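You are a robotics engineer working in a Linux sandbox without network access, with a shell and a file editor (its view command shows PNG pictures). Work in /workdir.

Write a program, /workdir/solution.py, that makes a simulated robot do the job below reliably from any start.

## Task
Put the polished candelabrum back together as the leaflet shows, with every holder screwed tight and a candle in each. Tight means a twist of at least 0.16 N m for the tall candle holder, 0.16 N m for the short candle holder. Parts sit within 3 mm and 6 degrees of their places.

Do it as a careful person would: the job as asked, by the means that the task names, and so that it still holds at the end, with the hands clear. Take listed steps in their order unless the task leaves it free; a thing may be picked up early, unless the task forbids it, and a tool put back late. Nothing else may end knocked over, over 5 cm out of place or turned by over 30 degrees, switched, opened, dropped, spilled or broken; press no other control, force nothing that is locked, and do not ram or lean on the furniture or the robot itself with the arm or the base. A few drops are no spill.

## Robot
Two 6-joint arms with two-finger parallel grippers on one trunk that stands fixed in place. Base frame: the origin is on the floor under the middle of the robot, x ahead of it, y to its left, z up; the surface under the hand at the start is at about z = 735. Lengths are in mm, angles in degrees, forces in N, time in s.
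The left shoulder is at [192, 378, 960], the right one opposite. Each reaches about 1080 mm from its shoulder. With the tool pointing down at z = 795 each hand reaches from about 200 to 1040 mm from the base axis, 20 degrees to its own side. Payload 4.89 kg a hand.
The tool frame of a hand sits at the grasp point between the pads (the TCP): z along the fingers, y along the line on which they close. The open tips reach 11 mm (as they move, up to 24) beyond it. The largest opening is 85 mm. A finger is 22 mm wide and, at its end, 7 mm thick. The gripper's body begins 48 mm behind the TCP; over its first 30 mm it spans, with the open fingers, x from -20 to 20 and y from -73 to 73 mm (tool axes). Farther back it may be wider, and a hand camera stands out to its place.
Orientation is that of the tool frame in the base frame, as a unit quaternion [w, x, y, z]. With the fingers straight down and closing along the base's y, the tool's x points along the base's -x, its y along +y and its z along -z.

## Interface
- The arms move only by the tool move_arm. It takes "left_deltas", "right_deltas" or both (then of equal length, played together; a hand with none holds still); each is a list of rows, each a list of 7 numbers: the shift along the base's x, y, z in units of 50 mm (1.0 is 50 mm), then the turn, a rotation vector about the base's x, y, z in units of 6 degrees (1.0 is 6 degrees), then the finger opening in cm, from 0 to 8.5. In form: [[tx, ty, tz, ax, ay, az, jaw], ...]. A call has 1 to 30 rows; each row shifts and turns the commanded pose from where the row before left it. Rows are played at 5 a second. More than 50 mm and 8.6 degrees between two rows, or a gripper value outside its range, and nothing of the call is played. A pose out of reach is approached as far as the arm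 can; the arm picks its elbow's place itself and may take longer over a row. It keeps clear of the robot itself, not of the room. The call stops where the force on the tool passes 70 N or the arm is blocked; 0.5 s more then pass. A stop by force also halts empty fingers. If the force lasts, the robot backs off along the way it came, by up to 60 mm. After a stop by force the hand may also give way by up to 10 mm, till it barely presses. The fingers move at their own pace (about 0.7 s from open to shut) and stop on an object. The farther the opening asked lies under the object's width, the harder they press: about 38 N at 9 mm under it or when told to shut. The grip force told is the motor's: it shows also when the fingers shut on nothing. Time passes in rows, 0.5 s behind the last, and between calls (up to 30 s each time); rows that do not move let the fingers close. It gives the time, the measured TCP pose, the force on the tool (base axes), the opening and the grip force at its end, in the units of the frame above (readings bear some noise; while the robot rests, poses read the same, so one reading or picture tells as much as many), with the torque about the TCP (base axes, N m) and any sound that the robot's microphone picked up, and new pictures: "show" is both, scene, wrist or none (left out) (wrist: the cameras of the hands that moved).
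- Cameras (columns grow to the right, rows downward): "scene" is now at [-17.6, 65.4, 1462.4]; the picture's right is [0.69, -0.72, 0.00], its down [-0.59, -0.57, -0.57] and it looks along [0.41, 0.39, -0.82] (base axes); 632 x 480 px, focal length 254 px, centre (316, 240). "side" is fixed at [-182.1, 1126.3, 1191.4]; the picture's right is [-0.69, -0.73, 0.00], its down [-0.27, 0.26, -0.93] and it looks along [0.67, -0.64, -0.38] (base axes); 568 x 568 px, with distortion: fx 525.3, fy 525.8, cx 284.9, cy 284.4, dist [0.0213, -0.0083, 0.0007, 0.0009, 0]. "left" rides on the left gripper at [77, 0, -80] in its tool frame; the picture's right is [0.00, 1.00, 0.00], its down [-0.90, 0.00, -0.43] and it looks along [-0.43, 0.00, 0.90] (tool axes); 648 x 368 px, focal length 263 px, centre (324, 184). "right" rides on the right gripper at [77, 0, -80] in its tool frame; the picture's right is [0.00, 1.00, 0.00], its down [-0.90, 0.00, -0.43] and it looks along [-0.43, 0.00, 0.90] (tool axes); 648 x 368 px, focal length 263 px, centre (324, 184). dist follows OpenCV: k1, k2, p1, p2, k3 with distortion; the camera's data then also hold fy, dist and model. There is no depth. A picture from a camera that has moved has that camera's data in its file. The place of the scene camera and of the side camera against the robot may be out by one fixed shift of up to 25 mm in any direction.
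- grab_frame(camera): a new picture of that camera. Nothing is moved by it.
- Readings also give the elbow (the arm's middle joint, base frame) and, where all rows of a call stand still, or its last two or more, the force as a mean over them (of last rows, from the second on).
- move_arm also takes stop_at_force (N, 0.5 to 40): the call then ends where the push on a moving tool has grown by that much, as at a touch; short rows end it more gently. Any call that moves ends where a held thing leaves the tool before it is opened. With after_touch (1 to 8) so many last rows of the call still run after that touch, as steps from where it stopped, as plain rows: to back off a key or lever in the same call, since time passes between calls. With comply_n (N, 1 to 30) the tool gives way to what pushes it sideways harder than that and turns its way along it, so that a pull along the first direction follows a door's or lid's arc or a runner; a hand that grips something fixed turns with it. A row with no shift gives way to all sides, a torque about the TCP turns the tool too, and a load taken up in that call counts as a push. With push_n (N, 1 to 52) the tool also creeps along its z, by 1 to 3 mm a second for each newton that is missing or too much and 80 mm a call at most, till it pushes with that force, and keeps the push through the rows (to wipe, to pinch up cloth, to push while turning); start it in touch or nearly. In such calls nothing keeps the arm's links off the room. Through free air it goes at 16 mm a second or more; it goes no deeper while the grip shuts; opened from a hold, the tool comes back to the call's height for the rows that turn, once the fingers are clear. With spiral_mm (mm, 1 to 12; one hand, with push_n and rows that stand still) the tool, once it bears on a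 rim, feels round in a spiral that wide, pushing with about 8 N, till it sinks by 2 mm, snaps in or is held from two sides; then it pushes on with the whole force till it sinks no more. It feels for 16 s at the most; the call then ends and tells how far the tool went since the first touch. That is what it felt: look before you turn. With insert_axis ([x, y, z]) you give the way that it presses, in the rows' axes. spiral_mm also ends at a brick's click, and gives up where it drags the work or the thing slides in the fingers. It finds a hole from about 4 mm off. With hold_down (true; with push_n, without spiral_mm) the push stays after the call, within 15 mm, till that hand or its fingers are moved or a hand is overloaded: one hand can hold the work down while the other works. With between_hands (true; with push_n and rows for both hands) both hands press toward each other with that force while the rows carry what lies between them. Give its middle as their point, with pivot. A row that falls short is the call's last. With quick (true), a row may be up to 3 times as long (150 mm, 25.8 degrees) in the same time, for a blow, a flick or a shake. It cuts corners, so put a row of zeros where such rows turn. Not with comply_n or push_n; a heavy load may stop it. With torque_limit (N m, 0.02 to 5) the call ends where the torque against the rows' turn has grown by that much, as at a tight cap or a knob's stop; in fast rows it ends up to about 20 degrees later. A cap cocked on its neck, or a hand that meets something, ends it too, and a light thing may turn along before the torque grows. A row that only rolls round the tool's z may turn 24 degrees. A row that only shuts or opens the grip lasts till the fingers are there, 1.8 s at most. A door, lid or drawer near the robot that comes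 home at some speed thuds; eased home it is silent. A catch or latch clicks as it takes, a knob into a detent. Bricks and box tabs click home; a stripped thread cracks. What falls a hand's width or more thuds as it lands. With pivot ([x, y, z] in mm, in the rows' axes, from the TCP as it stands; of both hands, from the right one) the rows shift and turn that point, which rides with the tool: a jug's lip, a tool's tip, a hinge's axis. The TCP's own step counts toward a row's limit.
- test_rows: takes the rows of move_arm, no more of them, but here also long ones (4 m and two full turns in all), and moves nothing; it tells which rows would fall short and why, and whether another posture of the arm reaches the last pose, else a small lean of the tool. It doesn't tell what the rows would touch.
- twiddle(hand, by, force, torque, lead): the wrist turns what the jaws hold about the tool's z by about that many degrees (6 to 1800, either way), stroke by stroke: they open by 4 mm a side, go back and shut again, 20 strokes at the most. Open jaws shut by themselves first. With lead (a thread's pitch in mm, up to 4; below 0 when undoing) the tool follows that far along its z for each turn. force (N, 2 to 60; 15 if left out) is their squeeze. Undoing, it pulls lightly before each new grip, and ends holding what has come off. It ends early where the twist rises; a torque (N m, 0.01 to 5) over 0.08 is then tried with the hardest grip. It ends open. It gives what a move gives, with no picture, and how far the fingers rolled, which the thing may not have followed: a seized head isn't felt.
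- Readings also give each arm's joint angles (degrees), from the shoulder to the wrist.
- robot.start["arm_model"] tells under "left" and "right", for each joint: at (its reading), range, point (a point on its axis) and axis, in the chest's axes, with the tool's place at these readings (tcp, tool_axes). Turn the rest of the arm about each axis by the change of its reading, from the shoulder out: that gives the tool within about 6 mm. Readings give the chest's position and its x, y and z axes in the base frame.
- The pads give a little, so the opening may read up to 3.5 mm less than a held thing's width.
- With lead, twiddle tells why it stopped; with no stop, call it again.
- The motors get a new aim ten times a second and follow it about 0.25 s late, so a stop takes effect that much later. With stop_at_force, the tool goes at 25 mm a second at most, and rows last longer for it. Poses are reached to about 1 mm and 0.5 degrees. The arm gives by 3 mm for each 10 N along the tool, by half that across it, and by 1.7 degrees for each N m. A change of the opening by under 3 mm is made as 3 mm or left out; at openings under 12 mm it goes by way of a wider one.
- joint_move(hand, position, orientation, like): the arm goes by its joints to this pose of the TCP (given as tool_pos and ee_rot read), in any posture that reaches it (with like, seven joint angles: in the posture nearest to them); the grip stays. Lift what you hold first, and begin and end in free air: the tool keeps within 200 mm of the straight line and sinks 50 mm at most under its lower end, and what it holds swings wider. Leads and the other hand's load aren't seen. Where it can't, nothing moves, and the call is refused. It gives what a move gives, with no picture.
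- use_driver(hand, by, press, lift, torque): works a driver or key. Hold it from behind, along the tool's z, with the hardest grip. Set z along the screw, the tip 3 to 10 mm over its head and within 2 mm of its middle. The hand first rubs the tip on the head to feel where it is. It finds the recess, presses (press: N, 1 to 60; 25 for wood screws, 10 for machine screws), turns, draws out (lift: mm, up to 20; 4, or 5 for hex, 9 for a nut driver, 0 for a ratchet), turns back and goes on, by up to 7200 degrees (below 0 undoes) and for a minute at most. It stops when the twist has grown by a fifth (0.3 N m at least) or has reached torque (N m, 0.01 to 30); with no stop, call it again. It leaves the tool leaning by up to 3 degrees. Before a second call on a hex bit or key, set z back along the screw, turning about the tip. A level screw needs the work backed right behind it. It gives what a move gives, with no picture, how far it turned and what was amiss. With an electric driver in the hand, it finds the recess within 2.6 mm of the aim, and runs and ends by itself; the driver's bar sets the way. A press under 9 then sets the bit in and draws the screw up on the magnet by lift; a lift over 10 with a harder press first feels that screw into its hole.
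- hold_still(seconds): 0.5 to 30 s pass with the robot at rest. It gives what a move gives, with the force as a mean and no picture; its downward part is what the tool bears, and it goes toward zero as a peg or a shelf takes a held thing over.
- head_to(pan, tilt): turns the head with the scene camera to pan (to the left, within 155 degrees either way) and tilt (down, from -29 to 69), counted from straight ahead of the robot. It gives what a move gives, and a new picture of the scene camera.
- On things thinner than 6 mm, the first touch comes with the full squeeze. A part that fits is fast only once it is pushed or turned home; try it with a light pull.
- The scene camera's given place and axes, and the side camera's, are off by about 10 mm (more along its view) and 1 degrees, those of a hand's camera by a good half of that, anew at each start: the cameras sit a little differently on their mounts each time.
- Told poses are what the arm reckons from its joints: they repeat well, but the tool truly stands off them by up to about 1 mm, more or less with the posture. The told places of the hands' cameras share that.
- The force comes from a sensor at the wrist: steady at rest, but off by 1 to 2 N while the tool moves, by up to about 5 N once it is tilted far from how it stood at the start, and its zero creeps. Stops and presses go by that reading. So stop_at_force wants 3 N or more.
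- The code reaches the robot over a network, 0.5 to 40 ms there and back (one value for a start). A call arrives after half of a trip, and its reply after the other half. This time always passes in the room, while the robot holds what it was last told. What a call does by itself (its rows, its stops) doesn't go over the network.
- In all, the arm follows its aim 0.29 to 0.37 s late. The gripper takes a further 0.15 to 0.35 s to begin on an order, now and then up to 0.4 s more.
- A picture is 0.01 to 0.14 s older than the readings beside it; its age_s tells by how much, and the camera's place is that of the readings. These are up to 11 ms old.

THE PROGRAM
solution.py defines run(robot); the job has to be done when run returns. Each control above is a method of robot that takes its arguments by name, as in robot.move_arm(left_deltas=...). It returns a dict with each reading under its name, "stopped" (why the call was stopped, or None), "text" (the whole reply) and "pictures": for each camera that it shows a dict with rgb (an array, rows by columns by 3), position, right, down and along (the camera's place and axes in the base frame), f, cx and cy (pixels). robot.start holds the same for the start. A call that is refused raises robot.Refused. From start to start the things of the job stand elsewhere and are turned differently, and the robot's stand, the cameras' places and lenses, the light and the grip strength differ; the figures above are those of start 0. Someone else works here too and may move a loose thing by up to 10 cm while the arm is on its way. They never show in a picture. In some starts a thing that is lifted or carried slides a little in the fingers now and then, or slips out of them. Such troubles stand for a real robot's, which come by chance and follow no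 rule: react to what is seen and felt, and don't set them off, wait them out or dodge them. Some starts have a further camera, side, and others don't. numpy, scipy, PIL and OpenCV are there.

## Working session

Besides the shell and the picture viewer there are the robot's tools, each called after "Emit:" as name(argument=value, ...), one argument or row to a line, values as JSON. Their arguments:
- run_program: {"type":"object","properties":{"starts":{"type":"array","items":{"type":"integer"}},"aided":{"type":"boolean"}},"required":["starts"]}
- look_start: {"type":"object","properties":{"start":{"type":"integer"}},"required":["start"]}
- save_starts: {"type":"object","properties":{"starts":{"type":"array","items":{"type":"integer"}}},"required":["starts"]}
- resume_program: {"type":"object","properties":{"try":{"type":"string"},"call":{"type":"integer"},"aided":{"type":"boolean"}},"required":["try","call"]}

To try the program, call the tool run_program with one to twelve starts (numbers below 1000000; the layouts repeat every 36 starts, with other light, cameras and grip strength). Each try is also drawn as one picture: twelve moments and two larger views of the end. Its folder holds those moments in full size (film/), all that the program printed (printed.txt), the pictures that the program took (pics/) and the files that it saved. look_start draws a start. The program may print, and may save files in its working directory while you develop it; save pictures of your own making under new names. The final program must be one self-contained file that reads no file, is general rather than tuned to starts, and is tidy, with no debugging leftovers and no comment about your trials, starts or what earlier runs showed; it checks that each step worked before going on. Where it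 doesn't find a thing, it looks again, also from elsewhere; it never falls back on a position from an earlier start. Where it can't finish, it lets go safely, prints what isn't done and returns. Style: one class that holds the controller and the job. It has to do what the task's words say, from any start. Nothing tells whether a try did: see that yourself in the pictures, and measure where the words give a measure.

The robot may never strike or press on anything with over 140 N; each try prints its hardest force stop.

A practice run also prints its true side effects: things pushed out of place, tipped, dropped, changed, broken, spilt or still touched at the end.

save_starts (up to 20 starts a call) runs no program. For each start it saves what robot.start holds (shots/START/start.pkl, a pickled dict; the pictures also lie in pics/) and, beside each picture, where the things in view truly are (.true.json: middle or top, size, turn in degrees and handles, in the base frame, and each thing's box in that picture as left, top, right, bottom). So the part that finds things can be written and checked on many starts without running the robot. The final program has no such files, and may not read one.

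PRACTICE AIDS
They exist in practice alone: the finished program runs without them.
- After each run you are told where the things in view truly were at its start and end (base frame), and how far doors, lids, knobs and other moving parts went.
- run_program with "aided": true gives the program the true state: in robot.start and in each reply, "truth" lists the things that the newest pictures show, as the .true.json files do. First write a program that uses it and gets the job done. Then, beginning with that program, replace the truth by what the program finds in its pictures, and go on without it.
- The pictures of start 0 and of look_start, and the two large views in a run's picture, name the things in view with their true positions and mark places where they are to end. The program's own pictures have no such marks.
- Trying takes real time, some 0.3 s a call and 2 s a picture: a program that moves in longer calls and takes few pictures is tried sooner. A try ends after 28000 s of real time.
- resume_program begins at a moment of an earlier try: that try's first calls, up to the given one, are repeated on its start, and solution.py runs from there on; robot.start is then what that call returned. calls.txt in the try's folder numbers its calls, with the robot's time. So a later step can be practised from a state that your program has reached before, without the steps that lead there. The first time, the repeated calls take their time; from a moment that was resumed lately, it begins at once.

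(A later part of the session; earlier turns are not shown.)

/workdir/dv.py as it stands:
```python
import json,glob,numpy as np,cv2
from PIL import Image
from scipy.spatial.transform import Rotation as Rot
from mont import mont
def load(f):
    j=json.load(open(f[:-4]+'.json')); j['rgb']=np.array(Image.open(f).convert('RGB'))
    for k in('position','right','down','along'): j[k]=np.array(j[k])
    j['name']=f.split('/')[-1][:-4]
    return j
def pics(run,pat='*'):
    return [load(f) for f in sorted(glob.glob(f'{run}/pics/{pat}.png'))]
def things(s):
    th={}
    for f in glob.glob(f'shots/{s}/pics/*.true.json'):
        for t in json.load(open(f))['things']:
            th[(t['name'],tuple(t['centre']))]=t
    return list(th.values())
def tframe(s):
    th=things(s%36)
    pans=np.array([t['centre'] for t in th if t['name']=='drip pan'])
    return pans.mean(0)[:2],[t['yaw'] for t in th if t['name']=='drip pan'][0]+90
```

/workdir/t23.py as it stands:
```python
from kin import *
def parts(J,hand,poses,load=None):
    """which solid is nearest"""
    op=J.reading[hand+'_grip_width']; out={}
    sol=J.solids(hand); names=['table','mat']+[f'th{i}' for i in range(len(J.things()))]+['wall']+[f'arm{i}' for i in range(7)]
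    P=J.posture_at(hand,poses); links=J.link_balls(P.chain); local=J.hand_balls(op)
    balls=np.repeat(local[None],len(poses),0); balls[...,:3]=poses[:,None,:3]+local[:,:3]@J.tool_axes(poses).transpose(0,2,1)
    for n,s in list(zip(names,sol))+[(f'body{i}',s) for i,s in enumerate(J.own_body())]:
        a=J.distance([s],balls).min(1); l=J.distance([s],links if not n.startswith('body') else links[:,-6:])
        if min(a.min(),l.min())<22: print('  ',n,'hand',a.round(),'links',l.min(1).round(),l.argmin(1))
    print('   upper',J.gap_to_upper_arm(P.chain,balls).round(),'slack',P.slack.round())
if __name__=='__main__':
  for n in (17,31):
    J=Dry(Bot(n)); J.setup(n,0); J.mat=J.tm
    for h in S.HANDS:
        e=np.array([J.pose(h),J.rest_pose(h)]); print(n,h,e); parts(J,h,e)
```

```bash
cd /workdir; cat src/50_job.py dev/hooks.py kin.py; tail -20 v/kin12_0.txt
```

```text
    # ------------------------------------------------------------------ the candelabrum

    def fitted(self, place):
        return next((part for part in self.parts if part.place is place), None)

    def seat(self, place):
        """The part of a place as it is to stand there, going by the base."""
        base = self.base()
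        if place.arm is None:
            return self.put(place.kind, base.foot, base.yaw, z=place.z)
        return self.put(place.kind, base.foot + ARM_REACH * self.heading(base.yaw + 90.0 * place.arm), z=place.z)

    def carry_along(self, shift, turn=0.0):
        """Shifts and turns the base and all that is fitted to it."""
        pivot = self.base().foot
        for part in self.parts:
            if part.place or part.kind == "base":
                moved = (pivot + shift + self.spin(turn) @ (part.foot - pivot) - part.foot) * [1, 1, 0]
                part.foot, part.middle, part.yaw = part.foot + moved, part.middle + moved, part.yaw + turn
                part.axes = self.part_axes(part.yaw, part.tilt)

    def find_base(self):
        """Looks over the table for the base, which isn't where it was."""
        base, views = self.base(), self.overview(0.0)
        scenes = self.scenes(views, "base", [])
        fits = [self.identify(["base"], spot, self.nearest_scenes(scenes, spot, 5)) for spot in self.spots(scenes, 100, [752])[:3]]
        found = max(filter(self.plausible, fits), key=lambda fit: fit.merit, default=None)
        self.note('find base', found and (found.foot - base.foot).round())  #DEV
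        if found:
            self.carry_along(found.foot - base.foot, (found.yaw - base.yaw + 45.0) % 90.0 - 45.0)

    def locate(self, place, hand):
        """Looks at the rod, stud or cup of a place with this hand, and tells just where its part is to stand."""
        hands = [hand] + [other for other in self.calibrated if other != hand]
        for _ in range(2):
            base, seat = self.base(), self.seat(place)
            if place.arm is None and place.kind != "candle":
                found, support = self.align(base, self.close_views(base.foot + 60.0 * UP, 215.0, hands), 8.0)
                shift, turn = found.foot - base.foot, found.yaw - base.yaw
            else:
                under = [part for part in self.parts if part.place and part.place.arm == place.arm]
                lines = (self.rims(self.put(under[-1].kind, seat.foot, z=under[-1].z)) if under
                         else self.ring(seat.foot - 0.5 * UP, DISC[0]))
                (shift, support), turn = self.snap(self.close_views(seat.foot, 150.0, hands), lines, 8.0), 0.0
            self.note('locate', hand, shift.round(1), round(turn, 1), round(support, 2))  #DEV
            if support > 0.3:
                self.carry_along(shift, turn)
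                return self.seat(place)
            self.find_base()
        raise RuntimeError(f"the place of the {place.kind} can't be made out")

    def seat_poses(self, hand, held, seat, place):
        """Poses in which this hand can stand the held part on its seat and leave it, the easiest first."""
        if held.kind == "branch":
            yaws = seat.yaw + np.array([45.0, 135.0, 225.0, 315.0])
        else:
            yaws = np.arange(0.0, 360.0, 15.0)
        poses = np.array([[0.0, 0.0, 0.0, yaw, held.upright] for yaw in yaws])
        poses[:, :3] = seat.foot - self.tool_axes(poses) @ held.foot
        gaps = self.margins(hand, poses, held.width, held.width + RELEASE, place.entry - place.z + HOVER)
        if "holder" in held.kind:
            gaps[(self.posture_at(hand, poses).slack[:, 5] < 110.0) | (abs(held.upright) > 1.0)] = -99.0
        costs = self.strain(hand, poses, gaps)
        order = [index for index in np.argsort(costs) if gaps[index] > 0.0]
        return poses[order], costs[order]

    def seating_cost(self, place):
        """A function that tells how awkward it is to seat a part that was taken with a given grip."""
        @functools.lru_cache(maxsize=None)
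        def cost(hand, tilt, bite):
            pose = self.grip_poses(seat, KINDS[place.kind].grip[0], [seat.yaw + 45.0], [tilt], bite)[0]
            return min(self.seat_poses(hand, self.hold(seat, pose), seat, place)[1], default=np.inf)

        seat = self.seat(place)
        return lambda grip: cost(grip.hand, grip.pose[4], grip.bite)

    def touch(self, hand, pose):
        """Goes down till the held part bears; how far that is above the pose, or None if it bore on nothing."""
        free = self.slide(hand, self.raised(pose, -8.0), stop_at_force=3.0)
        self.note('  touch', not free, 'left', (self.pose(hand) - pose)[[2, 0, 1]].round(1), self.reading[f'{hand}_contact_force'], self.reading[f'{hand}_grip_width'])  #DEV
        return None if free or not self.holding(hand) else self.pose(hand)[2] - pose[2]

    def feel_around(self, hand, pose):
        """Searches for the hole under light pressure, and moves the pose over where that ended."""
        ended = self.bear_down(hand, 3, push_n=6.0, spiral_mm=4.0, insert_axis=[0.0, 0.0, -1.0])
        self.note('  spiral', (self.pose(hand) - pose)[[2, 0, 1]].round(1), ended and ended[29:75])  #DEV
        pose[:2] = self.pose(hand)[:2]
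        return bool(ended) and "two sides" in ended

    def lower(self, hand, pose, place):
        """Lets the held part down over its rod or stud, or into its cup. True if it got there."""
        depth, caught = place.entry - place.z, False
        for attempt in range(4):
            left = self.touch(hand, pose)
            if left is None or left > depth + 8.0:
                return False
            if left < SEATED or caught and left < min(depth / 2, 10.0):
                return True
            if attempt < 3:
                caught = self.feel_around(hand, pose)
        return False

    def start_thread(self, hand, pose):
        """Sets the held holder on its stud and gives it a first turn. True if it then stands a light pull."""
        for attempt in range(3):
            left = self.touch(hand, pose)
            if left is None or left > THREAD + 12.0:
                return False
            if attempt or left > THREAD + 1.4:
                self.feel_around(hand, pose)
            self.bear_down(hand, 8, -96.0, push_n=3.0)
            turned = self.pose(hand)
            self.slide(hand, self.raised(turned, 5.0), 1.5, stop_at_force=4.0)
            self.note('  pull', round(turned[2] - pose[2], 1), round(self.pose(hand)[2] - turned[2], 1))  #DEV
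            if self.holding(hand) and self.pose(hand)[2] < turned[2] + 2.0:
                return True
            self.slide(hand, np.array([*self.pose(hand)[:3], *pose[3:]]))
        return False

    def twist(self, hand):
        """The twist, in N m, that the holder between the fingers stands against a small further turn."""
        self.set_jaw(hand, KINDS["tall holder"].grip[0] - SQUEEZE)
        pose, before = self.pose(hand), self.reading[f"{hand}_moment"][2]
        self.slide(hand, pose + [0, 0, 0, -2.0, 0])
        self.note('  twist', before, self.reading[f"{hand}_moment"][2], (self.pose(hand) - pose).round(1))  #DEV
        return abs(self.reading[f"{hand}_moment"][2] - before)

    def screw(self, hand):
        """Screws the holder between the fingers down. True once it is tight."""
        for _ in range(6):
            self.ordered[hand] = None
            z = self.pose(hand)[2]  #DEV
            reply = self.command("twiddle", hand=hand, by=1800.0, force=20.0, torque=1.4 * TIGHT, lead=1.0)
            self.note('  twiddle', reply['stopped'], reply.get('fingers rolled'), 'dz', round(self.pose(hand)[2] - z, 1), self.reading[f'{hand}_grip_width'])  #DEV
            if reply["stopped"] and self.twist(hand) > 1.15 * TIGHT:
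                return True
        return False

    def sits(self, part, views):
        """Whether the pictures show the part on its place."""
        scenes = self.scenes(views, part.kind, [])
        match = self.best_move(part, scenes, 3.0, 5).match
        found, support = self.align(part, views, 3.0) if KINDS[part.kind].rims else (part, 0.0)
        self.note('  sits', len(views), 'match', round(match, 2), 'rim', (found.foot - part.foot).round(1), round(found.yaw - part.yaw, 1), round(support, 2))  #DEV
        return support > 0.2 if KINDS[part.kind].rims else match > 0.2

    def fit(self, place):
        """Brings a part to one place of the leaflet and checks that it sits there."""
        if place.kind == "branch":
            self.make_room()
        part, grip = self.choose(place)
        hand, rise = grip.hand, place.entry - place.z + HOVER
        seat = self.locate(place, hand)
        if not self.pick(part, grip):
            raise RuntimeError(f"the {place.kind} was not caught")
        poses = self.seat_poses(hand, self.held[hand], seat, place)[0]
        pose = next((pose for pose in poses[:6] if self.travel(hand, self.raised(pose, rise))), None)
        if pose is None:
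            raise RuntimeError(f"there is no way to the place of the {place.kind}")
        self.dev_hover(hand, seat, pose)  #DEV
        screwed = "holder" in place.kind
        if not (self.start_thread(hand, pose) if screwed else self.lower(hand, pose, place)):
            self.slide(hand, self.raised(pose, rise), 10.0)
            raise RuntimeError(f"the {place.kind} did not go onto its place")
        tight = not screwed or self.screw(hand)
        self.release(hand)
        seat.place = place
        self.parts.append(seat)
        self.dev_part('placed', seat, seat)  #DEV
        if not (self.sits(seat, [self.picture(hand)]) or self.sits(seat, self.close_views(seat.middle, 170.0))):
            self.parts, self.lost = self.others(seat), True
            raise RuntimeError(f"the {place.kind} does not sit on its place")
        if not tight:
            raise RuntimeError(f"the {place.kind} did not get tight")

    def recover(self):
        """Frees both hands: what one still holds is set down on the felt."""
        for hand in HANDS:
            held = self.held[hand]
            if held and not self.holding(hand):
                self.held[hand], self.lost = None, True
                self.slide(hand, self.raised(self.pose(hand), 40.0))
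            elif held:
                tilt = self.standing_tilt(held)
                landings = self.landings(hand, held, self.pose(hand)[4] if tilt is None else tilt)
                if not any(self.set_down(hand, pose, part) for pose, part in landings):
                    raise RuntimeError(f"there is no room to set the {held.kind} down")

    def assemble(self):
        self.take_stock(self.survey())
        self.dev_stock()  #DEV
        for place in PLACES:
            for attempt in range(5):
                try:
                    self.note('=====', place.kind, place.arm)  #DEV
                    self.recover()
                    self.fit(place)
                    break
                except (RuntimeError, self.robot.Refused) as trouble:
                    self.note('TROUBLE', trouble)  #DEV
                    if self.fitted(place):
                        return
            else:
                return
        for hand in HANDS:
            self.rest(hand)

    def note(self,*a):
        with open('log.txt','a') as f: print(f"[{self.reading['time_s']:.0f} #{self.robot.n} p{self.robot.p-1}]",*a,file=f)
        if a[0]=='TROUBLE' or a[0]=='DUMP':
            import pickle,traceback,copy
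            st={k:v for k,v in vars(self).items() if k not in('robot','shapes','dev_views')}
            st['reading']={k:v for k,v in self.reading.items() if k!='pictures'}
            st['parts']=[SimpleNamespace(**{k:v for k,v in vars(p).items() if k!='views'}) for p in self.parts]
            pickle.dump(st,open(f'state{self.robot.n}.pkl','wb'))
            if a[0]=='TROUBLE': open('log.txt','a').write('    '+'>'.join(f.name for f in traceback.extract_tb(a[1].__traceback__))+'\n')
    def dev_truth(self,part):
        KN={'fluted column':'column','round collar':'collar','candelabrum branch':'branch','drip pan':'pan','ivory candle':'candle','tall candle holder':'tall holder','short candle holder':'short holder'}
        ts=[t for t in self.robot.truth if KN.get(t['name'])==part.kind]
        t=min(ts,key=lambda t:np.linalg.norm(part.middle-t['centre'])) if ts else None
        if t is None or np.linalg.norm(part.middle-t['centre'])>40: return 'no truth'
        return f"err {(part.middle-t['centre']).round(1)} t{t['tilt']}"+(f" yaw {(part.yaw-t['yaw']+45)%90-45:.1f}" if part.kind=='branch' else '')
    def dev_part(self,what,fit,old):
        if fit is None: return self.note(what,'None',old.kind,self.in_mat_axes(old.middle).round())
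        self.note(what,fit.kind,self.in_mat_axes(fit.middle).round(),'t',round(fit.tilt),'y',round(self.wrap(fit.yaw-self.mat.yaw)),'d',(fit.middle-old.middle).round(1),'g',round(fit.gain),round(fit.merit),'m',round(fit.match,2),self.dev_truth(fit))
    def dev_stock(self):
        self.note('stock missing',self.missing(),' | '.join(f"{p.kind[:6]} {self.in_mat_axes(p.middle).round().astype(int)} t{p.tilt:.0f} {p.merit:.0f}" for p in self.parts if not p.place))
        if hasattr(self,'dev_views'):
            import pickle,copy
            V={'wide':[copy.copy(v) for v in self.dev_views[0]],'leaf':[copy.copy(v) for v in self.dev_views[1] if v],'cast':self.cast,'mount':self.mount,'mat':self.mat,'leaflet':self.leaflet,'parts':self.parts}
            for v in V['wide']+V['leaf']: v.rgb=cv2.imencode('.png',v.rgb)[1]; v.maps={}
            pickle.dump(V,open('survey.pkl','wb')); del self.dev_views
    def dev_hover(self,hand,seat,pose):
        v=self.picture(hand); h=self.held[hand]; R=self.measured_axes(hand)
        p=SimpleNamespace(kind=h.kind,foot=v.tcp+R@h.foot,axes=R@h.axes,yaw=seat.yaw); p.middle=p.foot+p.axes[:,2]*self.shapes[h.kind].height/2
        s=self.snap([v],self.rims(p),5,R) if KINDS[h.kind].rims else (np.zeros(3),0)
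        self.note('hover',hand,pose[3:].round(),'foot',h.foot.round(1),'snap',(s[0]@R).round(1),round(s[1],2),self.dev_truth(p))
class Spy:
    def __init__(s,r): s.r=r; s.n=0; s.p=0; s.start=r.start; s.Refused=r.Refused; s.truth=r.start.get('truth',[])
    def __getattr__(s,name):
        def call(**k):
            s.n+=1; o=getattr(s.r,name)(**k)
            if name=='grab_frame': s.truth=o.get('truth',[]); s.p+=1
            if 'heard' in o.get('text',''): open('log.txt','a').write(f"HEARD #{s.n} {[l for l in o['text'].splitlines() if 'heard' in l]}\n")
            if o.get('stopped') and not k.get('stop_at_force') and not k.get('spiral_mm') and name!='twiddle': open('log.txt','a').write(f"STOPPED #{s.n} {o['stopped']}\n")
            return o
        return call
ONLY=False
def run(robot):
    import time,traceback
    np.set_printoptions(precision=2,suppress=True,linewidth=200)
    job=CandelabrumJob(Spy(robot)); t=time.process_time()
    try: job.assemble() if not ONLY else (job.take_stock(job.survey()),job.dev_stock())
    except Exception: job.note(traceback.format_exc()); print('EXC')
    log=open('log.txt').read()
    print('fitted',sum(bool(p.place) for p in job.parts),'troubles',log.count('TROUBLE'),'searches',log.count('] search'),'spirals',log.count('spiral'),'heard',log.count('HEARD'),'cpu',round(time.process_time()-t))
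"""kinematic dry run: kin.py layout[:seed] ..."""
from dd import *
from dv import things
from scipy.spatial.transform import Rotation as R
import traceback
class Refused(Exception): pass
class Bot:
    Refused=Refused
    def __init__(s,n):
        s.start=pickle.load(open(f'shots/{n%36}/start.pkl','rb')); s.st=dict(s.start); s.rows=0; s.n=0
    def move_arm(s,left_deltas=None,right_deltas=None,**k):
        h='left' if left_deltas else 'right'; rows=np.array(left_deltas or right_deltas); s.n+=1
        assert len(rows)<=30 and np.linalg.norm(rows[:,:3],axis=1).max()<=1.0 and (np.linalg.norm(rows[:,3:6],axis=1).max()*6<=8.6 or not rows[:,3:5].any()),rows
        w,x,y,z=s.st[h+'_ee_rot']; r=R.from_quat([x,y,z,w])
        for row in rows: r=R.from_rotvec(row[3:6]*6,degrees=True)*r
        x,y,z,w=r.as_quat(); s.st[h+'_ee_rot']=[w,x,y,z]; s.st[h+'_tool_pos']=list(np.array(s.st[h+'_tool_pos'])+rows[:,:3].sum(0)*50)
        s.st[h+'_grip_width']=rows[-1,6]*10; s.rows+=len(rows); s.st['time_s']=s.rows/5; s.st['stopped']=None
        return dict(s.st)
class Dry(S.CandelabrumJob):
    def setup(s,n,seed):
        s.rng=np.random.default_rng(seed*100+n); s.T=things(n); s.tm=true_mat(s,s.T); s.tm.yaw=s.wrap(s.tm.yaw); s.log=[]; s.looks=s.nolook=s.noroute=0; s.seed=seed
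    def note(s,*a): s.log.append(' '.join(map(str,a)))
    def dev_part(s,*a): pass
    def dev_stock(s): pass
    def dev_hover(s,*a): pass
    def picture(s,c): return SimpleNamespace(camera=c)
    def look(s,*a):
        v=super().look(*a); s.looks+=1; s.nolook+=v is None; return v
    def route(s,*a):
        v=super().route(*a); s.noroute+=v is None; return v
    def find_table(s): return s.tm
    def find_mat(s,*a): return s.tm
    def balance(s,v): pass
    def aim(s,v,m): return v
    def fit_mount(s,v): return np.zeros(6) if len(v)>=4 else None
    def find_leaflet(s,v): return s.box(s.on_mat(s.rng.uniform(330,376),s.rng.uniform(-90,100),872),s.mat.yaw+s.rng.uniform(-5,18),S.LEAFLET_HALF,S.LEAFLET_LEAN)
    def take_stock(s,views):
        if s.parts: return
        s.parts=[s.put('base',s.on_mat(-25,0),s.mat.yaw)]
        for t in s.T:
            k=KN.get(t['name'])
            if not k: continue
            tilt=t['tilt'] if t['tilt']>10 and k not in('pan','candle','branch') else 0
            s.parts.append(s.put(k,np.array(t['centre']),t['yaw'] if k=='branch' else s.rng.uniform(0,360),tilt,z=S.MAT_Z+S.PEG_HEIGHT if k=='pan' else None))
        s.note_fixtures()
        for _ in range(200):
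            p=s.put('short holder',s.on_mat(s.rng.uniform(60,170),s.rng.uniform(-40,120)),s.rng.uniform(0,360),87)
            h=p.foot+s.shapes[p.kind].hull@p.axes.T
            if s.distance(s.things(),np.column_stack([h,0*h[:,0]])).min()>8: break
        s.parts.append(p)
    def inspect(s,part):
        part.views=s.close_views(part.middle,150.0+0.7*s.shapes[part.kind].radius+0.4*s.shapes[part.kind].height); part.sure=True; return part
    def still_there(s,*a): return True
    def match_near(s,*a): return 1
    def align(s,part,*a): return part,.7
    def snap(s,*a): return np.zeros(3),.7
    def sits(s,*a): return True
    def holding(s,h): return bool(s.held[h])
    def set_jaw(s,h,o):
        for k in S.KINDS.values():
            if k.grip and abs(o+S.SQUEEZE-k.grip[0])<1e-6: o=k.grip[0]
        return super().set_jaw(h,o)
    def slide(s,h,pose,step=20.,**k):
        if k.get('stop_at_force')==3.0: pose=s.raised(pose,10.)
        return super().slide(h,pose,step)
    def lower(s,h,pose,place): return s.slide(h,pose)
    def start_thread(s,h,pose): return s.slide(h,pose+[0,0,0,-96,0])
    def screw(s,h): return True
def dry(n,seed):
    J=Dry(Bot(n)); J.setup(n,seed); t=time.process_time()
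    try: J.assemble()
    except Exception: J.note('EXC',traceback.format_exc())
    return J,time.process_time()-t
if __name__=='__main__':
    for a in sys.argv[1:]:
        n,seed=(list(map(int,a.split(':')))+[0])[:2]; J,t=dry(n,seed)
        picks=[l for l in J.log if l.startswith('pick')]; costs=[int(l.split('cost ')[1].split()[0]) for l in picks]
        print(a,'fitted',sum(bool(p.place) for p in J.parts),'cal',J.calibrated,'picks',len(picks),'maxcost',max(costs,default=0),'looks',J.looks,'none',J.nolook,'noroute',J.noroute,'t',round(J.reading['time_s']),'cpu',round(t),[l[:400] for l in J.log if l.startswith(('TROUBLE','EXC'))][:2],flush=True)
        open(f'v/kin{n}_{seed}.txt','w').write('\n'.join(J.log))
locate left [0. 0. 0.] 0.0 0.7
pick column left [300.  30.] bite 12.0 open 58.0 cost 24 w 40.0 0.2 [-0.  0.  0.]
===== collar None
locate left [0. 0. 0.] 0.0 0.7
pick collar left [300.   0.] bite 8.5 open 52.3 cost 8 w 34.3 0.2 [-0. -0.  0.]
===== branch None
pick short holder right [241.   0.] bite 12.0 open 48.5 cost 7 w 30.5 0.1 [0. 0. 0.]
set down short holder 87 [ -74. -359.  758.] [0. 0.] dz 0.0
locate left [0. 0. 0.] 0.0 0.7
pick branch left [359.  30.] bite 6.0 open 52.5 cost 54 w 34.5 0.2 [-0.  0. -0.]
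===== tall holder None
TROUBLE there is no way to take the tall holder
===== tall holder None
TROUBLE there is no way to take the tall holder
===== tall holder None
TROUBLE there is no way to take the tall holder
===== tall holder None
TROUBLE there is no way to take the tall holder
===== tall holder None
TROUBLE there is no way to take the tall holder
```

```bash
cd /workdir; cat t28.py; cat dd.py; cat build.sh; ./build.sh; sed -i 's/    def dev_hover(s,\*a): pass/    def dev_hover(s,*a): pass\n    def recover(s):\n        if any(l.startswith("TROUBLE") for l in s.log): raise KeyError("stop")\n        super().recover()/' kin.py; cp solution.py v/sol_a.py; grep -n "import" dd.py
```

```text
from kin import *
from t23 import parts
class Stop(BaseException): pass
class D2(Dry):
    def note(s,*a):
        super().note(*a)
        if a[0]=='TROUBLE': raise Stop
    def route(s,h,g):
        v=super().route(h,g)
        if v is None: s.bad=(h,g,s.pose(h))
        return v
    def shift(s,part,c):
        s.shifted=(part,s.grips(part),c); return super().shift(part,c)
def first(n,seed=0):
    J=D2(Bot(n)); J.setup(n,seed)
    try: J.assemble()
    except Stop: pass
    return J
def names(J):
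    L=['leaflet']+['peg']*len(J.pegs)+['rack']+[p.kind for p in J.parts for _ in J.part_solids(p)]; return L
if __name__=='__main__':
  for a in sys.argv[1:]:
    J=first(*map(int,a.split(':'))); print('=======',a,J.log[-1],'mat',J.mat.centre.round(),round(J.mat.yaw))
    if 'take' in J.log[-1]:
        p,g,c=J.shifted; print(p.kind,J.in_mat_axes(p.middle).round(),p.middle.round(),'tilt',p.tilt,'yaw',round(p.yaw),'grips',len(g),sorted({(x.hand,x.pose[4]) for x in g}))
    else:
        h,g,st=J.bad; e=np.array([st,g]); print(h,e,J.polar(h,e)); parts(J,h,e); N=names(J)
        print({i:n for i,n in enumerate(N) if i==0 or N[i-1]!=n})
import pickle,glob,time,numpy as np,cv2,importlib.util,sys,os
from types import SimpleNamespace
from mont import mont
np.set_printoptions(precision=2,suppress=True,linewidth=200)
def module(path='solution.py'):
    sp=importlib.util.spec_from_file_location('sol',path); m=importlib.util.module_from_spec(sp); sp.loader.exec_module(m); return m
S=module()
class Fake:
    def __init__(s,n): s.start=pickle.load(open(f'shots/{n%36}/start.pkl','rb'))
    def grab_frame(s,camera): return s.start
def runs(): return {int(f.split('start')[1].split('/')[0]):f for f in sorted(glob.glob('runs/*/data.pkl'))}
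def data(n):
    V=pickle.load(open(runs()[n],'rb')); J=S.CandelabrumJob(Fake(n)); J.mount=V['mount']
    def un(v):
        if isinstance(v,SimpleNamespace) and hasattr(v,'rgb'):
            if v.rgb.ndim<3: v.rgb=cv2.imdecode(v.rgb,1)
            v.maps={}
            if v.camera in J.mount: J.aim(v,J.mount[v.camera])
        elif isinstance(v,(list,tuple)): [un(a) for a in v]
    un(list(V.values()))
    pans=[t for t in V['truth'] if t['name']=='drip pan']; a=pans[0]['yaw']+90
    cs=[t['centre'] for t in V['truth'] if 'ivory' in t['name']]
    c=(np.mean([t['centre'] for t in pans],0)+J.spin(a)@[72.5,227.5,0]+np.mean(cs,0)+J.spin(a)@[-100,220,0])/2*[1,1,0]
    J.mat=V['truemat']=SimpleNamespace(centre=c,yaw=a)
    V['all']=V.get('calright',[])+V.get('calleft',[])+V['survey']+[v for t,v in V['close']]
    V['all']+=V.get('leaf',[])
    for h in S.HANDS: J.balance(V['cal'+h])
    J.balance([V['scene']])
    V['wide']=V['calright']+V['calleft']+V['survey']+V.get('leaf',[])
    return J,V
KN={'fluted column':'column','round collar':'collar','candelabrum branch':'branch','drip pan':'pan','ivory candle':'candle','tall candle holder':'tall holder','short candle holder':'short holder'}
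def draw(J,v,parts,crop=None,zoom=1):
    im=v.rgb.copy()
    if zoom!=1: im=cv2.resize(im,None,fx=zoom,fy=zoom,interpolation=cv2.INTER_CUBIC)
    for p in parts:
        m=J.cover(p,v)
        if zoom!=1: m=(cv2.resize(m*255,None,fx=zoom,fy=zoom)>127).astype(np.uint8)
        cv2.drawContours(im,cv2.findContours(m,cv2.RETR_EXTERNAL,cv2.CHAIN_APPROX_NONE)[0],-1,(0,255,0),1)
    if crop is not None:
        u,w=(J.project(v,crop[0])*zoom).astype(int); r=crop[1]*zoom
        im=cv2.copyMakeBorder(im,r,r,r,r,0); u=np.clip(u,0,im.shape[1]-2*r); w=np.clip(w,0,im.shape[0]-2*r); im=im[w:w+2*r,u:u+2*r]
    return np.ascontiguousarray(im[::-1,::-1] if v.camera!='scene' else im)

def surveys(): return {int(f.split('start')[1].split('/')[0]):f for f in sorted(glob.glob('runs/*/survey.pkl'))}
def true_mat(J,truth):
    pans=[t for t in truth if t['name']=='drip pan']; a=pans[0]['yaw']+90
    cs=[t['centre'] for t in truth if 'ivory' in t['name']]
    c=(np.mean([t['centre'] for t in pans],0)+J.spin(a)@[72.5,227.5,0]+np.mean(cs,0)+J.spin(a)@[-100,220,0])/2*[1,1,0]
    return SimpleNamespace(centre=c,yaw=a)
def sdata(n):
    from dv import things
    V=pickle.load(open(surveys()[n],'rb')); J=S.CandelabrumJob(Fake(n)); J.mount=V['mount']; J.cast=V['cast']; J.mat=V['mat']
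    for v in V['wide']+V['leaf']:
        if v.rgb.ndim<3: v.rgb=cv2.imdecode(v.rgb,1)
    V['truth']=things(n%36); V['truemat']=true_mat(J,V['truth'])
    return J,V
def state(n,call=None):
    from pp import rundir
    fs=sorted(glob.glob(rundir(n)+'/state*.pkl'),key=lambda f:int(f.split('state')[-1][:-4])); f=fs[0] if call is None else rundir(n)+f'/state{call}.pkl'
    J=S.CandelabrumJob(Fake(0)); vars(J).update(pickle.load(open(f,'rb'))); J.note=lambda *a:print(*a)
    for p in J.parts:
        if p.place: p.place=next(q for q in S.PLACES if (q.kind,q.arm)==(p.place.kind,p.place.arm))
    return J
S.CandelabrumJob.note=lambda s,*a:None
#!/bin/bash
cat src/00_head.py src/10_motion.py src/20_see.py src/30_parts.py src/40_handle.py src/50_job.py "${@:-dev/hooks.py}" > solution.py
python3 -c "import ast;ast.parse(open('solution.py').read())"
1:import pickle,glob,time,numpy as np,cv2,importlib.util,sys,os
2:from types import SimpleNamespace
3:from mont import mont
6:    sp=importlib.util.spec_from_file_location('sol',path); m=importlib.util.module_from_spec(sp); sp.loader.exec_module(m); return m
51:    from dv import things
58:    from pp import rundir
```

```bash
cd /workdir; export OMP_NUM_THREADS=1; (nohup sh -c 'for n in $(seq 2 2 35); do timeout 400 python3 kin.py $n || echo $n timeout; done' > v/ka.txt 2>&1 &) ; (nohup sh -c 'for n in $(seq 3 2 35); do timeout 400 python3 kin.py $n || echo $n timeout; done' > v/kb.txt 2>&1 &); echo started
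```

```text
started
```

Emit:
run_program(
  starts=[1,17,22,31,2,3,6,7],
  aided=true,
)

```text
start 1: the program ran to its end; ended at 1752 s after 552 calls; force stops 0; side effects: none; picture: runs/026_start1/film.png
truly, at the start (base frame, mm): fluted column middle [691.0, -73.0, 772.0], turned 75.0 degrees; round collar middle [863.0, -12.0, 753.0], turned -29.0 degrees; candelabrum branch middle [1002.0, 161.0, 766.0], turned -90.0 degrees; drip pan middle [564.0, -52.0, 758.0], turned -135.0 degrees; drip pan middle [503.0, -112.0, 758.0], turned -135.0 degrees; drip pan middle [624.0, -112.0, 758.0], turned -135.0 degrees; drip pan middle [564.0, -172.0, 758.0], turned -135.0 degrees; ivory candle middle [776.0, -144.0, 793.0], turned -135.0 degrees; ivory candle middle [733.0, -186.0, 793.0], turned -135.0 degrees; ivory candle middle [691.0, -228.0, 793.0], turned -135.0 degrees; ivory candle middle [648.0, -271.0, 793.0], turned -135.0 degrees; ivory candle middle [606.0, -313.0, 793.0], turned -135.0 degrees; tall candle holder middle [735.0, 172.0, 756.0], turned -141.0 degrees; short candle holder middle [829.0, 214.0, 762.0], turned -45.0 degrees; short candle holder middle [882.0, 267.0, 762.0], turned -45.0 degrees; short candle holder middle [947.0, 374.0, 758.0], turned 34.0 degrees
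truly, at the end (base frame, mm): fluted column middle [758.0, 16.0, 802.0], turned 71.0 degrees; round collar middle [757.0, 15.0, 841.0], turned -15.0 degrees; candelabrum branch middle [757.0, 15.0, 858.0], turned -46.0 degrees; drip pan middle [694.0, 81.0, 876.0], turned -136.0 degrees; drip pan middle [821.0, -50.0, 876.0], turned -136.0 degrees; drip pan middle [823.0, 79.0, 876.0], turned -136.0 degrees; drip pan middle [692.0, -48.0, 876.0], turned -136.0 degrees; ivory candle middle [824.0, 80.0, 940.0], turned -135.0 degrees; ivory candle middle [694.0, 81.0, 940.0], turned -135.0 degrees; ivory candle middle [691.0, -48.0, 940.0], turned -135.0 degrees; ivory candle middle [821.0, -50.0, 940.0], turned -135.0 degrees; ivory candle middle [758.0, 16.0, 955.0], turned -135.0 degrees; tall candle holder middle [757.0, 15.0, 901.0], turned -80.0 degrees; short candle holder middle [824.0, 79.0, 893.0], turned -78.0 degrees; short candle holder middle [693.0, 82.0, 893.0], turned -62.0 degrees; short candle holder middle [691.0, -48.0, 893.0], turned -18.0 degrees
fitted 17 troubles 1 searches 1 spirals 7 heard 0 cpu 158

start 17: the program ran to its end; ended at 1828 s after 598 calls; force stops 0; side effects: none; picture: runs/026_start17/film.png
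truly, at the start (base frame, mm): fluted column middle [496.0, 534.0, 772.0], turned 5.0 degrees; round collar middle [547.0, 399.0, 753.0], turned 178.0 degrees; candelabrum branch middle [485.0, 723.0, 766.0], turned -66.0 degrees; drip pan middle [285.0, 262.0, 758.0], turned -90.0 degrees; drip pan middle [285.0, 177.0, 758.0], turned -90.0 degrees; drip pan middle [370.0, 262.0, 758.0], turned -90.0 degrees; drip pan middle [370.0, 177.0, 758.0], turned -90.0 degrees; ivory candle middle [500.0, 347.0, 793.0], turned -90.0 degrees; ivory candle middle [500.0, 287.0, 793.0], turned -90.0 degrees; ivory candle middle [500.0, 227.0, 793.0], turned -90.0 degrees; ivory candle middle [500.0, 167.0, 793.0], turned -90.0 degrees; ivory candle middle [500.0, 107.0, 793.0], turned -90.0 degrees; tall candle holder middle [602.0, 386.0, 749.0], turned 162.0 degrees; short candle holder middle [271.0, 658.0, 758.0], turned 136.0 degrees; short candle holder middle [285.0, 712.0, 762.0], turned 0.0 degrees; short candle holder middle [320.0, 811.0, 758.0], turned -80.0 degrees
truly, at the end (base frame, mm): fluted column middle [374.0, 448.0, 802.0], turned 3.0 degrees; round collar middle [373.0, 447.0, 841.0], turned 177.0 degrees; candelabrum branch middle [373.0, 448.0, 858.0], turned -93.0 degrees; drip pan middle [378.0, 539.0, 876.0], turned -63.0 degrees; drip pan middle [368.0, 357.0, 876.0], turned -92.0 degrees; drip pan middle [466.0, 443.0, 876.0], turned -78.0 degrees; drip pan middle [282.0, 453.0, 876.0], turned -32.0 degrees; ivory candle middle [465.0, 443.0, 940.0], turned -90.0 degrees; ivory candle middle [378.0, 540.0, 940.0], turned -60.0 degrees; ivory candle middle [282.0, 452.0, 940.0], turned -45.0 degrees; ivory candle middle [368.0, 356.0,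 940.0], turned -74.0 degrees; ivory candle middle [373.0, 448.0, 955.0], turned -43.0 degrees; tall candle holder middle [373.0, 448.0, 901.0], turned 148.0 degrees; short candle holder middle [368.0, 356.0, 893.0], turned -2.0 degrees; short candle holder middle [465.0, 443.0, 893.0], turned -18.0 degrees; short candle holder middle [378.0, 540.0, 893.0], turned -102.0 degrees
fitted 17 troubles 2 searches 0 spirals 8 heard 0 cpu 171

start 22: the program ran to its end; ended at 1876 s after 609 calls; force stops 0; side effects: none; picture: runs/026_start22/film.png
truly, at the start (base frame, mm): fluted column middle [749.0, 385.0, 754.0], turned -67.0 degrees; round collar middle [419.0, 361.0, 753.0], turned 178.0 degrees; candelabrum branch middle [601.0, 609.0, 766.0], turned -17.0 degrees; drip pan middle [435.0, 162.0, 758.0], turned -90.0 degrees; drip pan middle [435.0, 77.0, 758.0], turned -90.0 degrees; drip pan middle [520.0, 162.0, 758.0], turned -90.0 degrees; drip pan middle [520.0, 77.0, 758.0], turned -90.0 degrees; ivory candle middle [650.0, 247.0, 793.0], turned -90.0 degrees; ivory candle middle [650.0, 187.0, 793.0], turned -90.0 degrees; ivory candle middle [650.0, 127.0, 793.0], turned -90.0 degrees; ivory candle middle [650.0, 67.0, 793.0], turned -90.0 degrees; ivory candle middle [650.0, 7.0, 793.0], turned -90.0 degrees; tall candle holder middle [527.0, 219.0, 757.0], turned -61.0 degrees; short candle holder middle [412.0, 498.0, 758.0], turned 120.0 degrees; short candle holder middle [435.0, 612.0, 762.0], turned 0.0 degrees; short candle holder middle [426.0, 735.0, 758.0], turned 100.0 degrees
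truly, at the end (base frame, mm): fluted column middle [528.0, 347.0, 802.0], turned 103.0 degrees; round collar middle [528.0, 347.0, 841.0], turned 174.0 degrees; candelabrum branch middle [527.0, 347.0, 858.0], turned 2.0 degrees; drip pan middle [435.0, 344.0, 876.0], turned -74.0 degrees; drip pan middle [618.0, 349.0, 876.0], turned -59.0 degrees; drip pan middle [525.0, 439.0, 876.0], turned -73.0 degrees; drip pan middle [530.0, 255.0, 876.0], turned -74.0 degrees; ivory candle middle [525.0, 439.0, 940.0], turned -90.0 degrees; ivory candle middle [435.0, 345.0, 940.0], turned -76.0 degrees; ivory candle middle [530.0, 255.0, 940.0], turned -90.0 degrees; ivory candle middle [619.0, 349.0, 940.0], turned -75.0 degrees; ivory candle middle [527.0, 347.0, 955.0], turned -60.0 degrees; tall candle holder middle [527.0, 347.0, 901.0], turned -43.0 degrees; short candle holder middle [619.0, 349.0, 893.0], turned 44.0 degrees; short candle holder middle [525.0, 439.0, 893.0], turned -21.0 degrees; short candle holder middle [530.0, 255.0, 893.0], turned -28.0 degrees
fitted 17 troubles 0 searches 0 spirals 6 heard 0 cpu 161

start 31: the program ran to its end; ended at 3 s after 2 calls; force stops 0; side effects: none; picture: runs/026_start31/film.png
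truly, at the start (base frame, mm): fluted column middle [440.0, 364.0, 772.0], turned 156.0 degrees; round collar middle [439.0, 217.0, 753.0], turned 52.0 degrees; candelabrum branch middle [530.0, 762.0, 766.0], turned 88.0 degrees; drip pan middle [285.0, 312.0, 758.0], turned -90.0 degrees; drip pan middle [285.0, 227.0, 758.0], turned -90.0 degrees; drip pan middle [370.0, 312.0, 758.0], turned -90.0 degrees; drip pan middle [370.0, 227.0, 758.0], turned -90.0 degrees; ivory candle middle [500.0, 397.0, 793.0], turned -90.0 degrees; ivory candle middle [500.0, 337.0, 793.0], turned -90.0 degrees; ivory candle middle [500.0, 277.0, 793.0], turned -90.0 degrees; ivory candle middle [500.0, 217.0, 793.0], turned -90.0 degrees; ivory candle middle [500.0, 157.0, 793.0], turned -90.0 degrees; tall candle holder middle [547.0, 201.0, 756.0], turned 63.0 degrees; short candle holder middle [258.0, 694.0, 758.0], turned 118.0 degrees; short candle holder middle [285.0, 762.0, 762.0], turned 0.0 degrees; short candle holder middle [327.0, 816.0, 758.0], turned 179.0 degrees
truly, at the end (base frame, mm): fluted column middle [440.0, 364.0, 772.0], turned 156.0 degrees; round collar middle [439.0, 217.0, 753.0], turned 52.0 degrees; candelabrum branch middle [530.0, 762.0, 766.0], turned 88.0 degrees; drip pan middle [285.0, 312.0, 758.0], turned -90.0 degrees; drip pan middle [285.0, 227.0, 758.0], turned -90.0 degrees; drip pan middle [370.0, 312.0, 758.0], turned -90.0 degrees; drip pan middle [370.0, 227.0, 758.0], turned -90.0 degrees; ivory candle middle [500.0, 397.0, 793.0], turned -90.0 degrees; ivory candle middle [500.0, 337.0, 793.0], turned -90.0 degrees; ivory candle middle [500.0, 277.0, 793.0], turned -90.0 degrees; ivory candle middle [500.0, 217.0, 793.0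], turned -90.0 degrees; ivory candle middle [500.0, 157.0, 793.0], turned -90.0 degrees; tall candle holder middle [547.0, 201.0, 756.0], turned 63.0 degrees; short candle holder middle [258.0, 694.0, 758.0], turned 118.0 degrees; short candle holder middle [285.0, 762.0, 762.0], turned 0.0 degrees; short candle holder middle [327.0, 816.0, 758.0], turned 179.0 degrees
EXC
fitted 0 troubles 0 searches 0 spirals 0 heard 0 cpu 0

start 2: the program ran to its end; ended at 461 s after 184 calls; force stops 0; side effects: none; picture: runs/026_start2/film.png
truly, at the start (base frame, mm): fluted column middle [675.0, 14.0, 772.0], turned -166.0 degrees; round collar middle [862.0, -157.0, 753.0], turned -87.0 degrees; candelabrum branch middle [1015.0, -14.0, 766.0], turned -48.0 degrees; drip pan middle [564.0, -122.0, 758.0], turned -135.0 degrees; drip pan middle [504.0, -182.0, 758.0], turned -135.0 degrees; drip pan middle [624.0, -182.0, 758.0], turned -135.0 degrees; drip pan middle [564.0, -242.0, 758.0], turned -135.0 degrees; ivory candle middle [776.0, -214.0, 793.0], turned -135.0 degrees; ivory candle middle [733.0, -256.0, 793.0], turned -135.0 degrees; ivory candle middle [691.0, -299.0, 793.0], turned -135.0 degrees; ivory candle middle [649.0, -341.0, 793.0], turned -135.0 degrees; ivory candle middle [606.0, -384.0, 793.0], turned -135.0 degrees; tall candle holder middle [622.0, -292.0, 757.0], turned 14.0 degrees; short candle holder middle [875.0, 167.0, 758.0], turned 140.0 degrees; short candle holder middle [876.0, 239.0, 758.0], turned 44.0 degrees; short candle holder middle [872.0, 85.0, 758.0], turned 167.0 degrees
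truly, at the end (base frame, mm): fluted column middle [759.0, -55.0, 802.0], turned -168.0 degrees; round collar middle [758.0, -55.0, 841.0], turned -87.0 degrees; candelabrum branch middle [1007.0, -12.0, 766.0], turned -49.0 degrees; drip pan middle [564.0, -122.0, 758.0], turned -135.0 degrees; drip pan middle [504.0, -182.0, 758.0], turned -135.0 degrees; drip pan middle [624.0, -182.0, 758.0], turned -135.0 degrees; drip pan middle [564.0, -242.0, 758.0], turned -135.0 degrees; ivory candle middle [776.0, -214.0, 793.0], turned -135.0 degrees; ivory candle middle [733.0, -256.0, 793.0], turned -135.0 degrees; ivory candle middle [691.0, -299.0, 793.0], turned -135.0 degrees; ivory candle middle [649.0, -341.0, 793.0], turned -135.0 degrees; ivory candle middle [606.0, -384.0, 793.0], turned -135.0 degrees; tall candle holder middle [622.0, -292.0, 757.0], turned 15.0 degrees; short candle holder middle [875.0, 167.0, 758.0], turned 140.0 degrees; short candle holder middle [876.0, 239.0, 758.0], turned 44.0 degrees; short candle holder middle [872.0, 85.0, 758.0], turned 167.0 degrees
fitted 2 troubles 5 searches 0 spirals 0 heard 0 cpu 42

start 3: the program ran to its end; ended at 1769 s after 543 calls; force stops 0; side effects: none; picture: runs/026_start3/film.png
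truly, at the start (base frame, mm): fluted column middle [626.0, 141.0, 772.0], turned 90.0 degrees; round collar middle [628.0, -292.0, 753.0], turned 85.0 degrees; candelabrum branch middle [909.0, 146.0, 766.0], turned 144.0 degrees; drip pan middle [458.0, -87.0, 758.0], turned -135.0 degrees; drip pan middle [397.0, -147.0, 758.0], turned -135.0 degrees; drip pan middle [518.0, -147.0, 758.0], turned -135.0 degrees; drip pan middle [458.0, -207.0, 758.0], turned -135.0 degrees; ivory candle middle [670.0, -179.0, 793.0], turned -135.0 degrees; ivory candle middle [627.0, -221.0, 793.0], turned -135.0 degrees; ivory candle middle [585.0, -264.0, 793.0], turned -135.0 degrees; ivory candle middle [542.0, -306.0, 793.0], turned -135.0 degrees; ivory candle middle [500.0, -348.0, 793.0], turned -135.0 degrees; tall candle holder middle [801.0, -201.0, 749.0], turned 50.0 degrees; short candle holder middle [763.0, 62.0, 758.0], turned 37.0 degrees; short candle holder middle [776.0, 232.0, 762.0], turned -45.0 degrees; short candle holder middle [780.0, 331.0, 754.0], turned 148.0 degrees
truly, at the end (base frame, mm): fluted column middle [657.0, -15.0, 802.0], turned 88.0 degrees; round collar middle [657.0, -15.0, 841.0], turned 99.0 degrees; candelabrum branch middle [657.0, -15.0, 858.0], turned 133.0 degrees; drip pan middle [595.0, 52.0, 876.0], turned -137.0 degrees; drip pan middle [719.0, -82.0, 876.0], turned -137.0 degrees; drip pan middle [725.0, 48.0, 876.0], turned -137.0 degrees; drip pan middle [590.0, -77.0, 876.0], turned -137.0 degrees; ivory candle middle [725.0, 47.0, 940.0], turned -135.0 degrees; ivory candle middle [594.0, 53.0, 940.0], turned -135.0 degrees; ivory candle middle [590.0, -77.0, 940.0], turned -135.0 degrees; ivory candle middle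 [719.0, -83.0, 940.0], turned -134.0 degrees; ivory candle middle [656.0, -15.0, 955.0], turned -136.0 degrees; tall candle holder middle [657.0, -15.0, 901.0], turned -69.0 degrees; short candle holder middle [720.0, -82.0, 893.0], turned -6.0 degrees; short candle holder middle [595.0, 53.0, 893.0], turned -72.0 degrees; short candle holder middle [590.0, -77.0, 893.0], turned 106.0 degrees
fitted 17 troubles 0 searches 0 spirals 5 heard 0 cpu 153

start 6: the program ran to its end; ended at 1483 s after 440 calls; force stops 0; side effects: none; picture: runs/026_start6/film.png
truly, at the start (base frame, mm): fluted column middle [626.0, 2.0, 772.0], turned -120.0 degrees; round collar middle [658.0, 203.0, 745.0], turned -165.0 degrees; candelabrum branch middle [967.0, 196.0, 766.0], turned -90.0 degrees; drip pan middle [528.0, -16.0, 758.0], turned -135.0 degrees; drip pan middle [468.0, -76.0, 758.0], turned -135.0 degrees; drip pan middle [588.0, -76.0, 758.0], turned -135.0 degrees; drip pan middle [528.0, -136.0, 758.0], turned -135.0 degrees; ivory candle middle [740.0, -108.0, 793.0], turned -135.0 degrees; ivory candle middle [698.0, -151.0, 793.0], turned -135.0 degrees; ivory candle middle [655.0, -193.0, 793.0], turned -135.0 degrees; ivory candle middle [613.0, -235.0, 793.0], turned -135.0 degrees; ivory candle middle [571.0, -278.0, 793.0], turned -135.0 degrees; tall candle holder middle [666.0, -66.0, 757.0], turned 139.0 degrees; short candle holder middle [759.0, 271.0, 758.0], turned -178.0 degrees; short candle holder middle [823.0, 329.0, 758.0], turned 117.0 degrees; short candle holder middle [899.0, 355.0, 762.0], turned -45.0 degrees
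truly, at the end (base frame, mm): fluted column middle [728.0, 48.0, 802.0], turned -123.0 degrees; round collar middle [728.0, 46.0, 841.0], turned -161.0 degrees; candelabrum branch middle [729.0, 47.0, 858.0], turned -51.0 degrees; drip pan middle [670.0, 117.0, 876.0], turned -140.0 degrees; drip pan middle [787.0, -23.0, 876.0], turned -137.0 degrees; drip pan middle [800.0, 105.0, 876.0], turned -141.0 degrees; drip pan middle [657.0, -11.0, 876.0], turned -141.0 degrees; ivory candle middle [741.0, -108.0, 793.0], turned -135.0 degrees; ivory candle middle [698.0, -151.0, 793.0], turned -135.0 degrees; ivory candle middle [656.0, -193.0, 793.0], turned -135.0 degrees; ivory candle middle [613.0, -235.0, 793.0], turned -135.0 degrees; ivory candle middle [571.0, -278.0, 793.0], turned -135.0 degrees; tall candle holder middle [729.0, 47.0, 901.0], turned -20.0 degrees; short candle holder middle [657.0, -11.0, 893.0], turned 45.0 degrees; short candle holder middle [670.0, 118.0, 893.0], turned -110.0 degrees; short candle holder middle [800.0, 105.0, 893.0], turned -71.0 degrees
fitted 11 troubles 5 searches 0 spirals 6 heard 0 cpu 147

start 7: the program ran to its end; ended at 1811 s after 619 calls; force stops 0; side effects: none; picture: runs/026_start7/film.png
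truly, at the start (base frame, mm): fluted column middle [732.0, 297.0, 764.0], turned -170.0 degrees; round collar middle [771.0, 226.0, 745.0], turned 173.0 degrees; candelabrum branch middle [640.0, 580.0, 766.0], turned -128.0 degrees; drip pan middle [435.0, 162.0, 758.0], turned -90.0 degrees; drip pan middle [435.0, 77.0, 758.0], turned -90.0 degrees; drip pan middle [520.0, 162.0, 758.0], turned -90.0 degrees; drip pan middle [520.0, 77.0, 758.0], turned -90.0 degrees; ivory candle middle [650.0, 247.0, 793.0], turned -90.0 degrees; ivory candle middle [650.0, 187.0, 793.0], turned -90.0 degrees; ivory candle middle [650.0, 127.0, 793.0], turned -90.0 degrees; ivory candle middle [650.0, 67.0, 793.0], turned -90.0 degrees; ivory candle middle [650.0, 7.0, 793.0], turned -90.0 degrees; tall candle holder middle [730.0, 362.0, 752.0], turned -59.0 degrees; short candle holder middle [435.0, 537.0, 762.0], turned 0.0 degrees; short candle holder middle [441.0, 621.0, 758.0], turned -128.0 degrees; short candle holder middle [400.0, 725.0, 758.0], turned -175.0 degrees
truly, at the end (base frame, mm): fluted column middle [522.0, 340.0, 802.0], turned -176.0 degrees; round collar middle [521.0, 340.0, 841.0], turned 167.0 degrees; candelabrum branch middle [522.0, 340.0, 858.0], turned -95.0 degrees; drip pan middle [529.0, 432.0, 876.0], turned -65.0 degrees; drip pan middle [514.0, 249.0, 876.0], turned -76.0 degrees; drip pan middle [613.0, 333.0, 876.0], turned -95.0 degrees; drip pan middle [431.0, 347.0, 876.0], turned -77.0 degrees; ivory candle middle [614.0, 332.0, 940.0], turned -90.0 degrees; ivory candle middle [530.0, 432.0, 940.0], turned -75.0 degrees; ivory candle middle [430.0, 348.0, 940.0], turned -75.0 degrees; ivory candle middle [513.0, 248.0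, 940.0], turned -90.0 degrees; ivory candle middle [521.0, 339.0, 955.0], turned -60.0 degrees; tall candle holder middle [521.0, 340.0, 901.0], turned -79.0 degrees; short candle holder middle [613.0, 332.0, 893.0], turned -39.0 degrees; short candle holder middle [514.0, 248.0, 893.0], turned 158.0 degrees; short candle holder middle [529.0, 431.0, 893.0], turned 180.0 degrees
fitted 17 troubles 1 searches 1 spirals 6 heard 0 cpu 164
```

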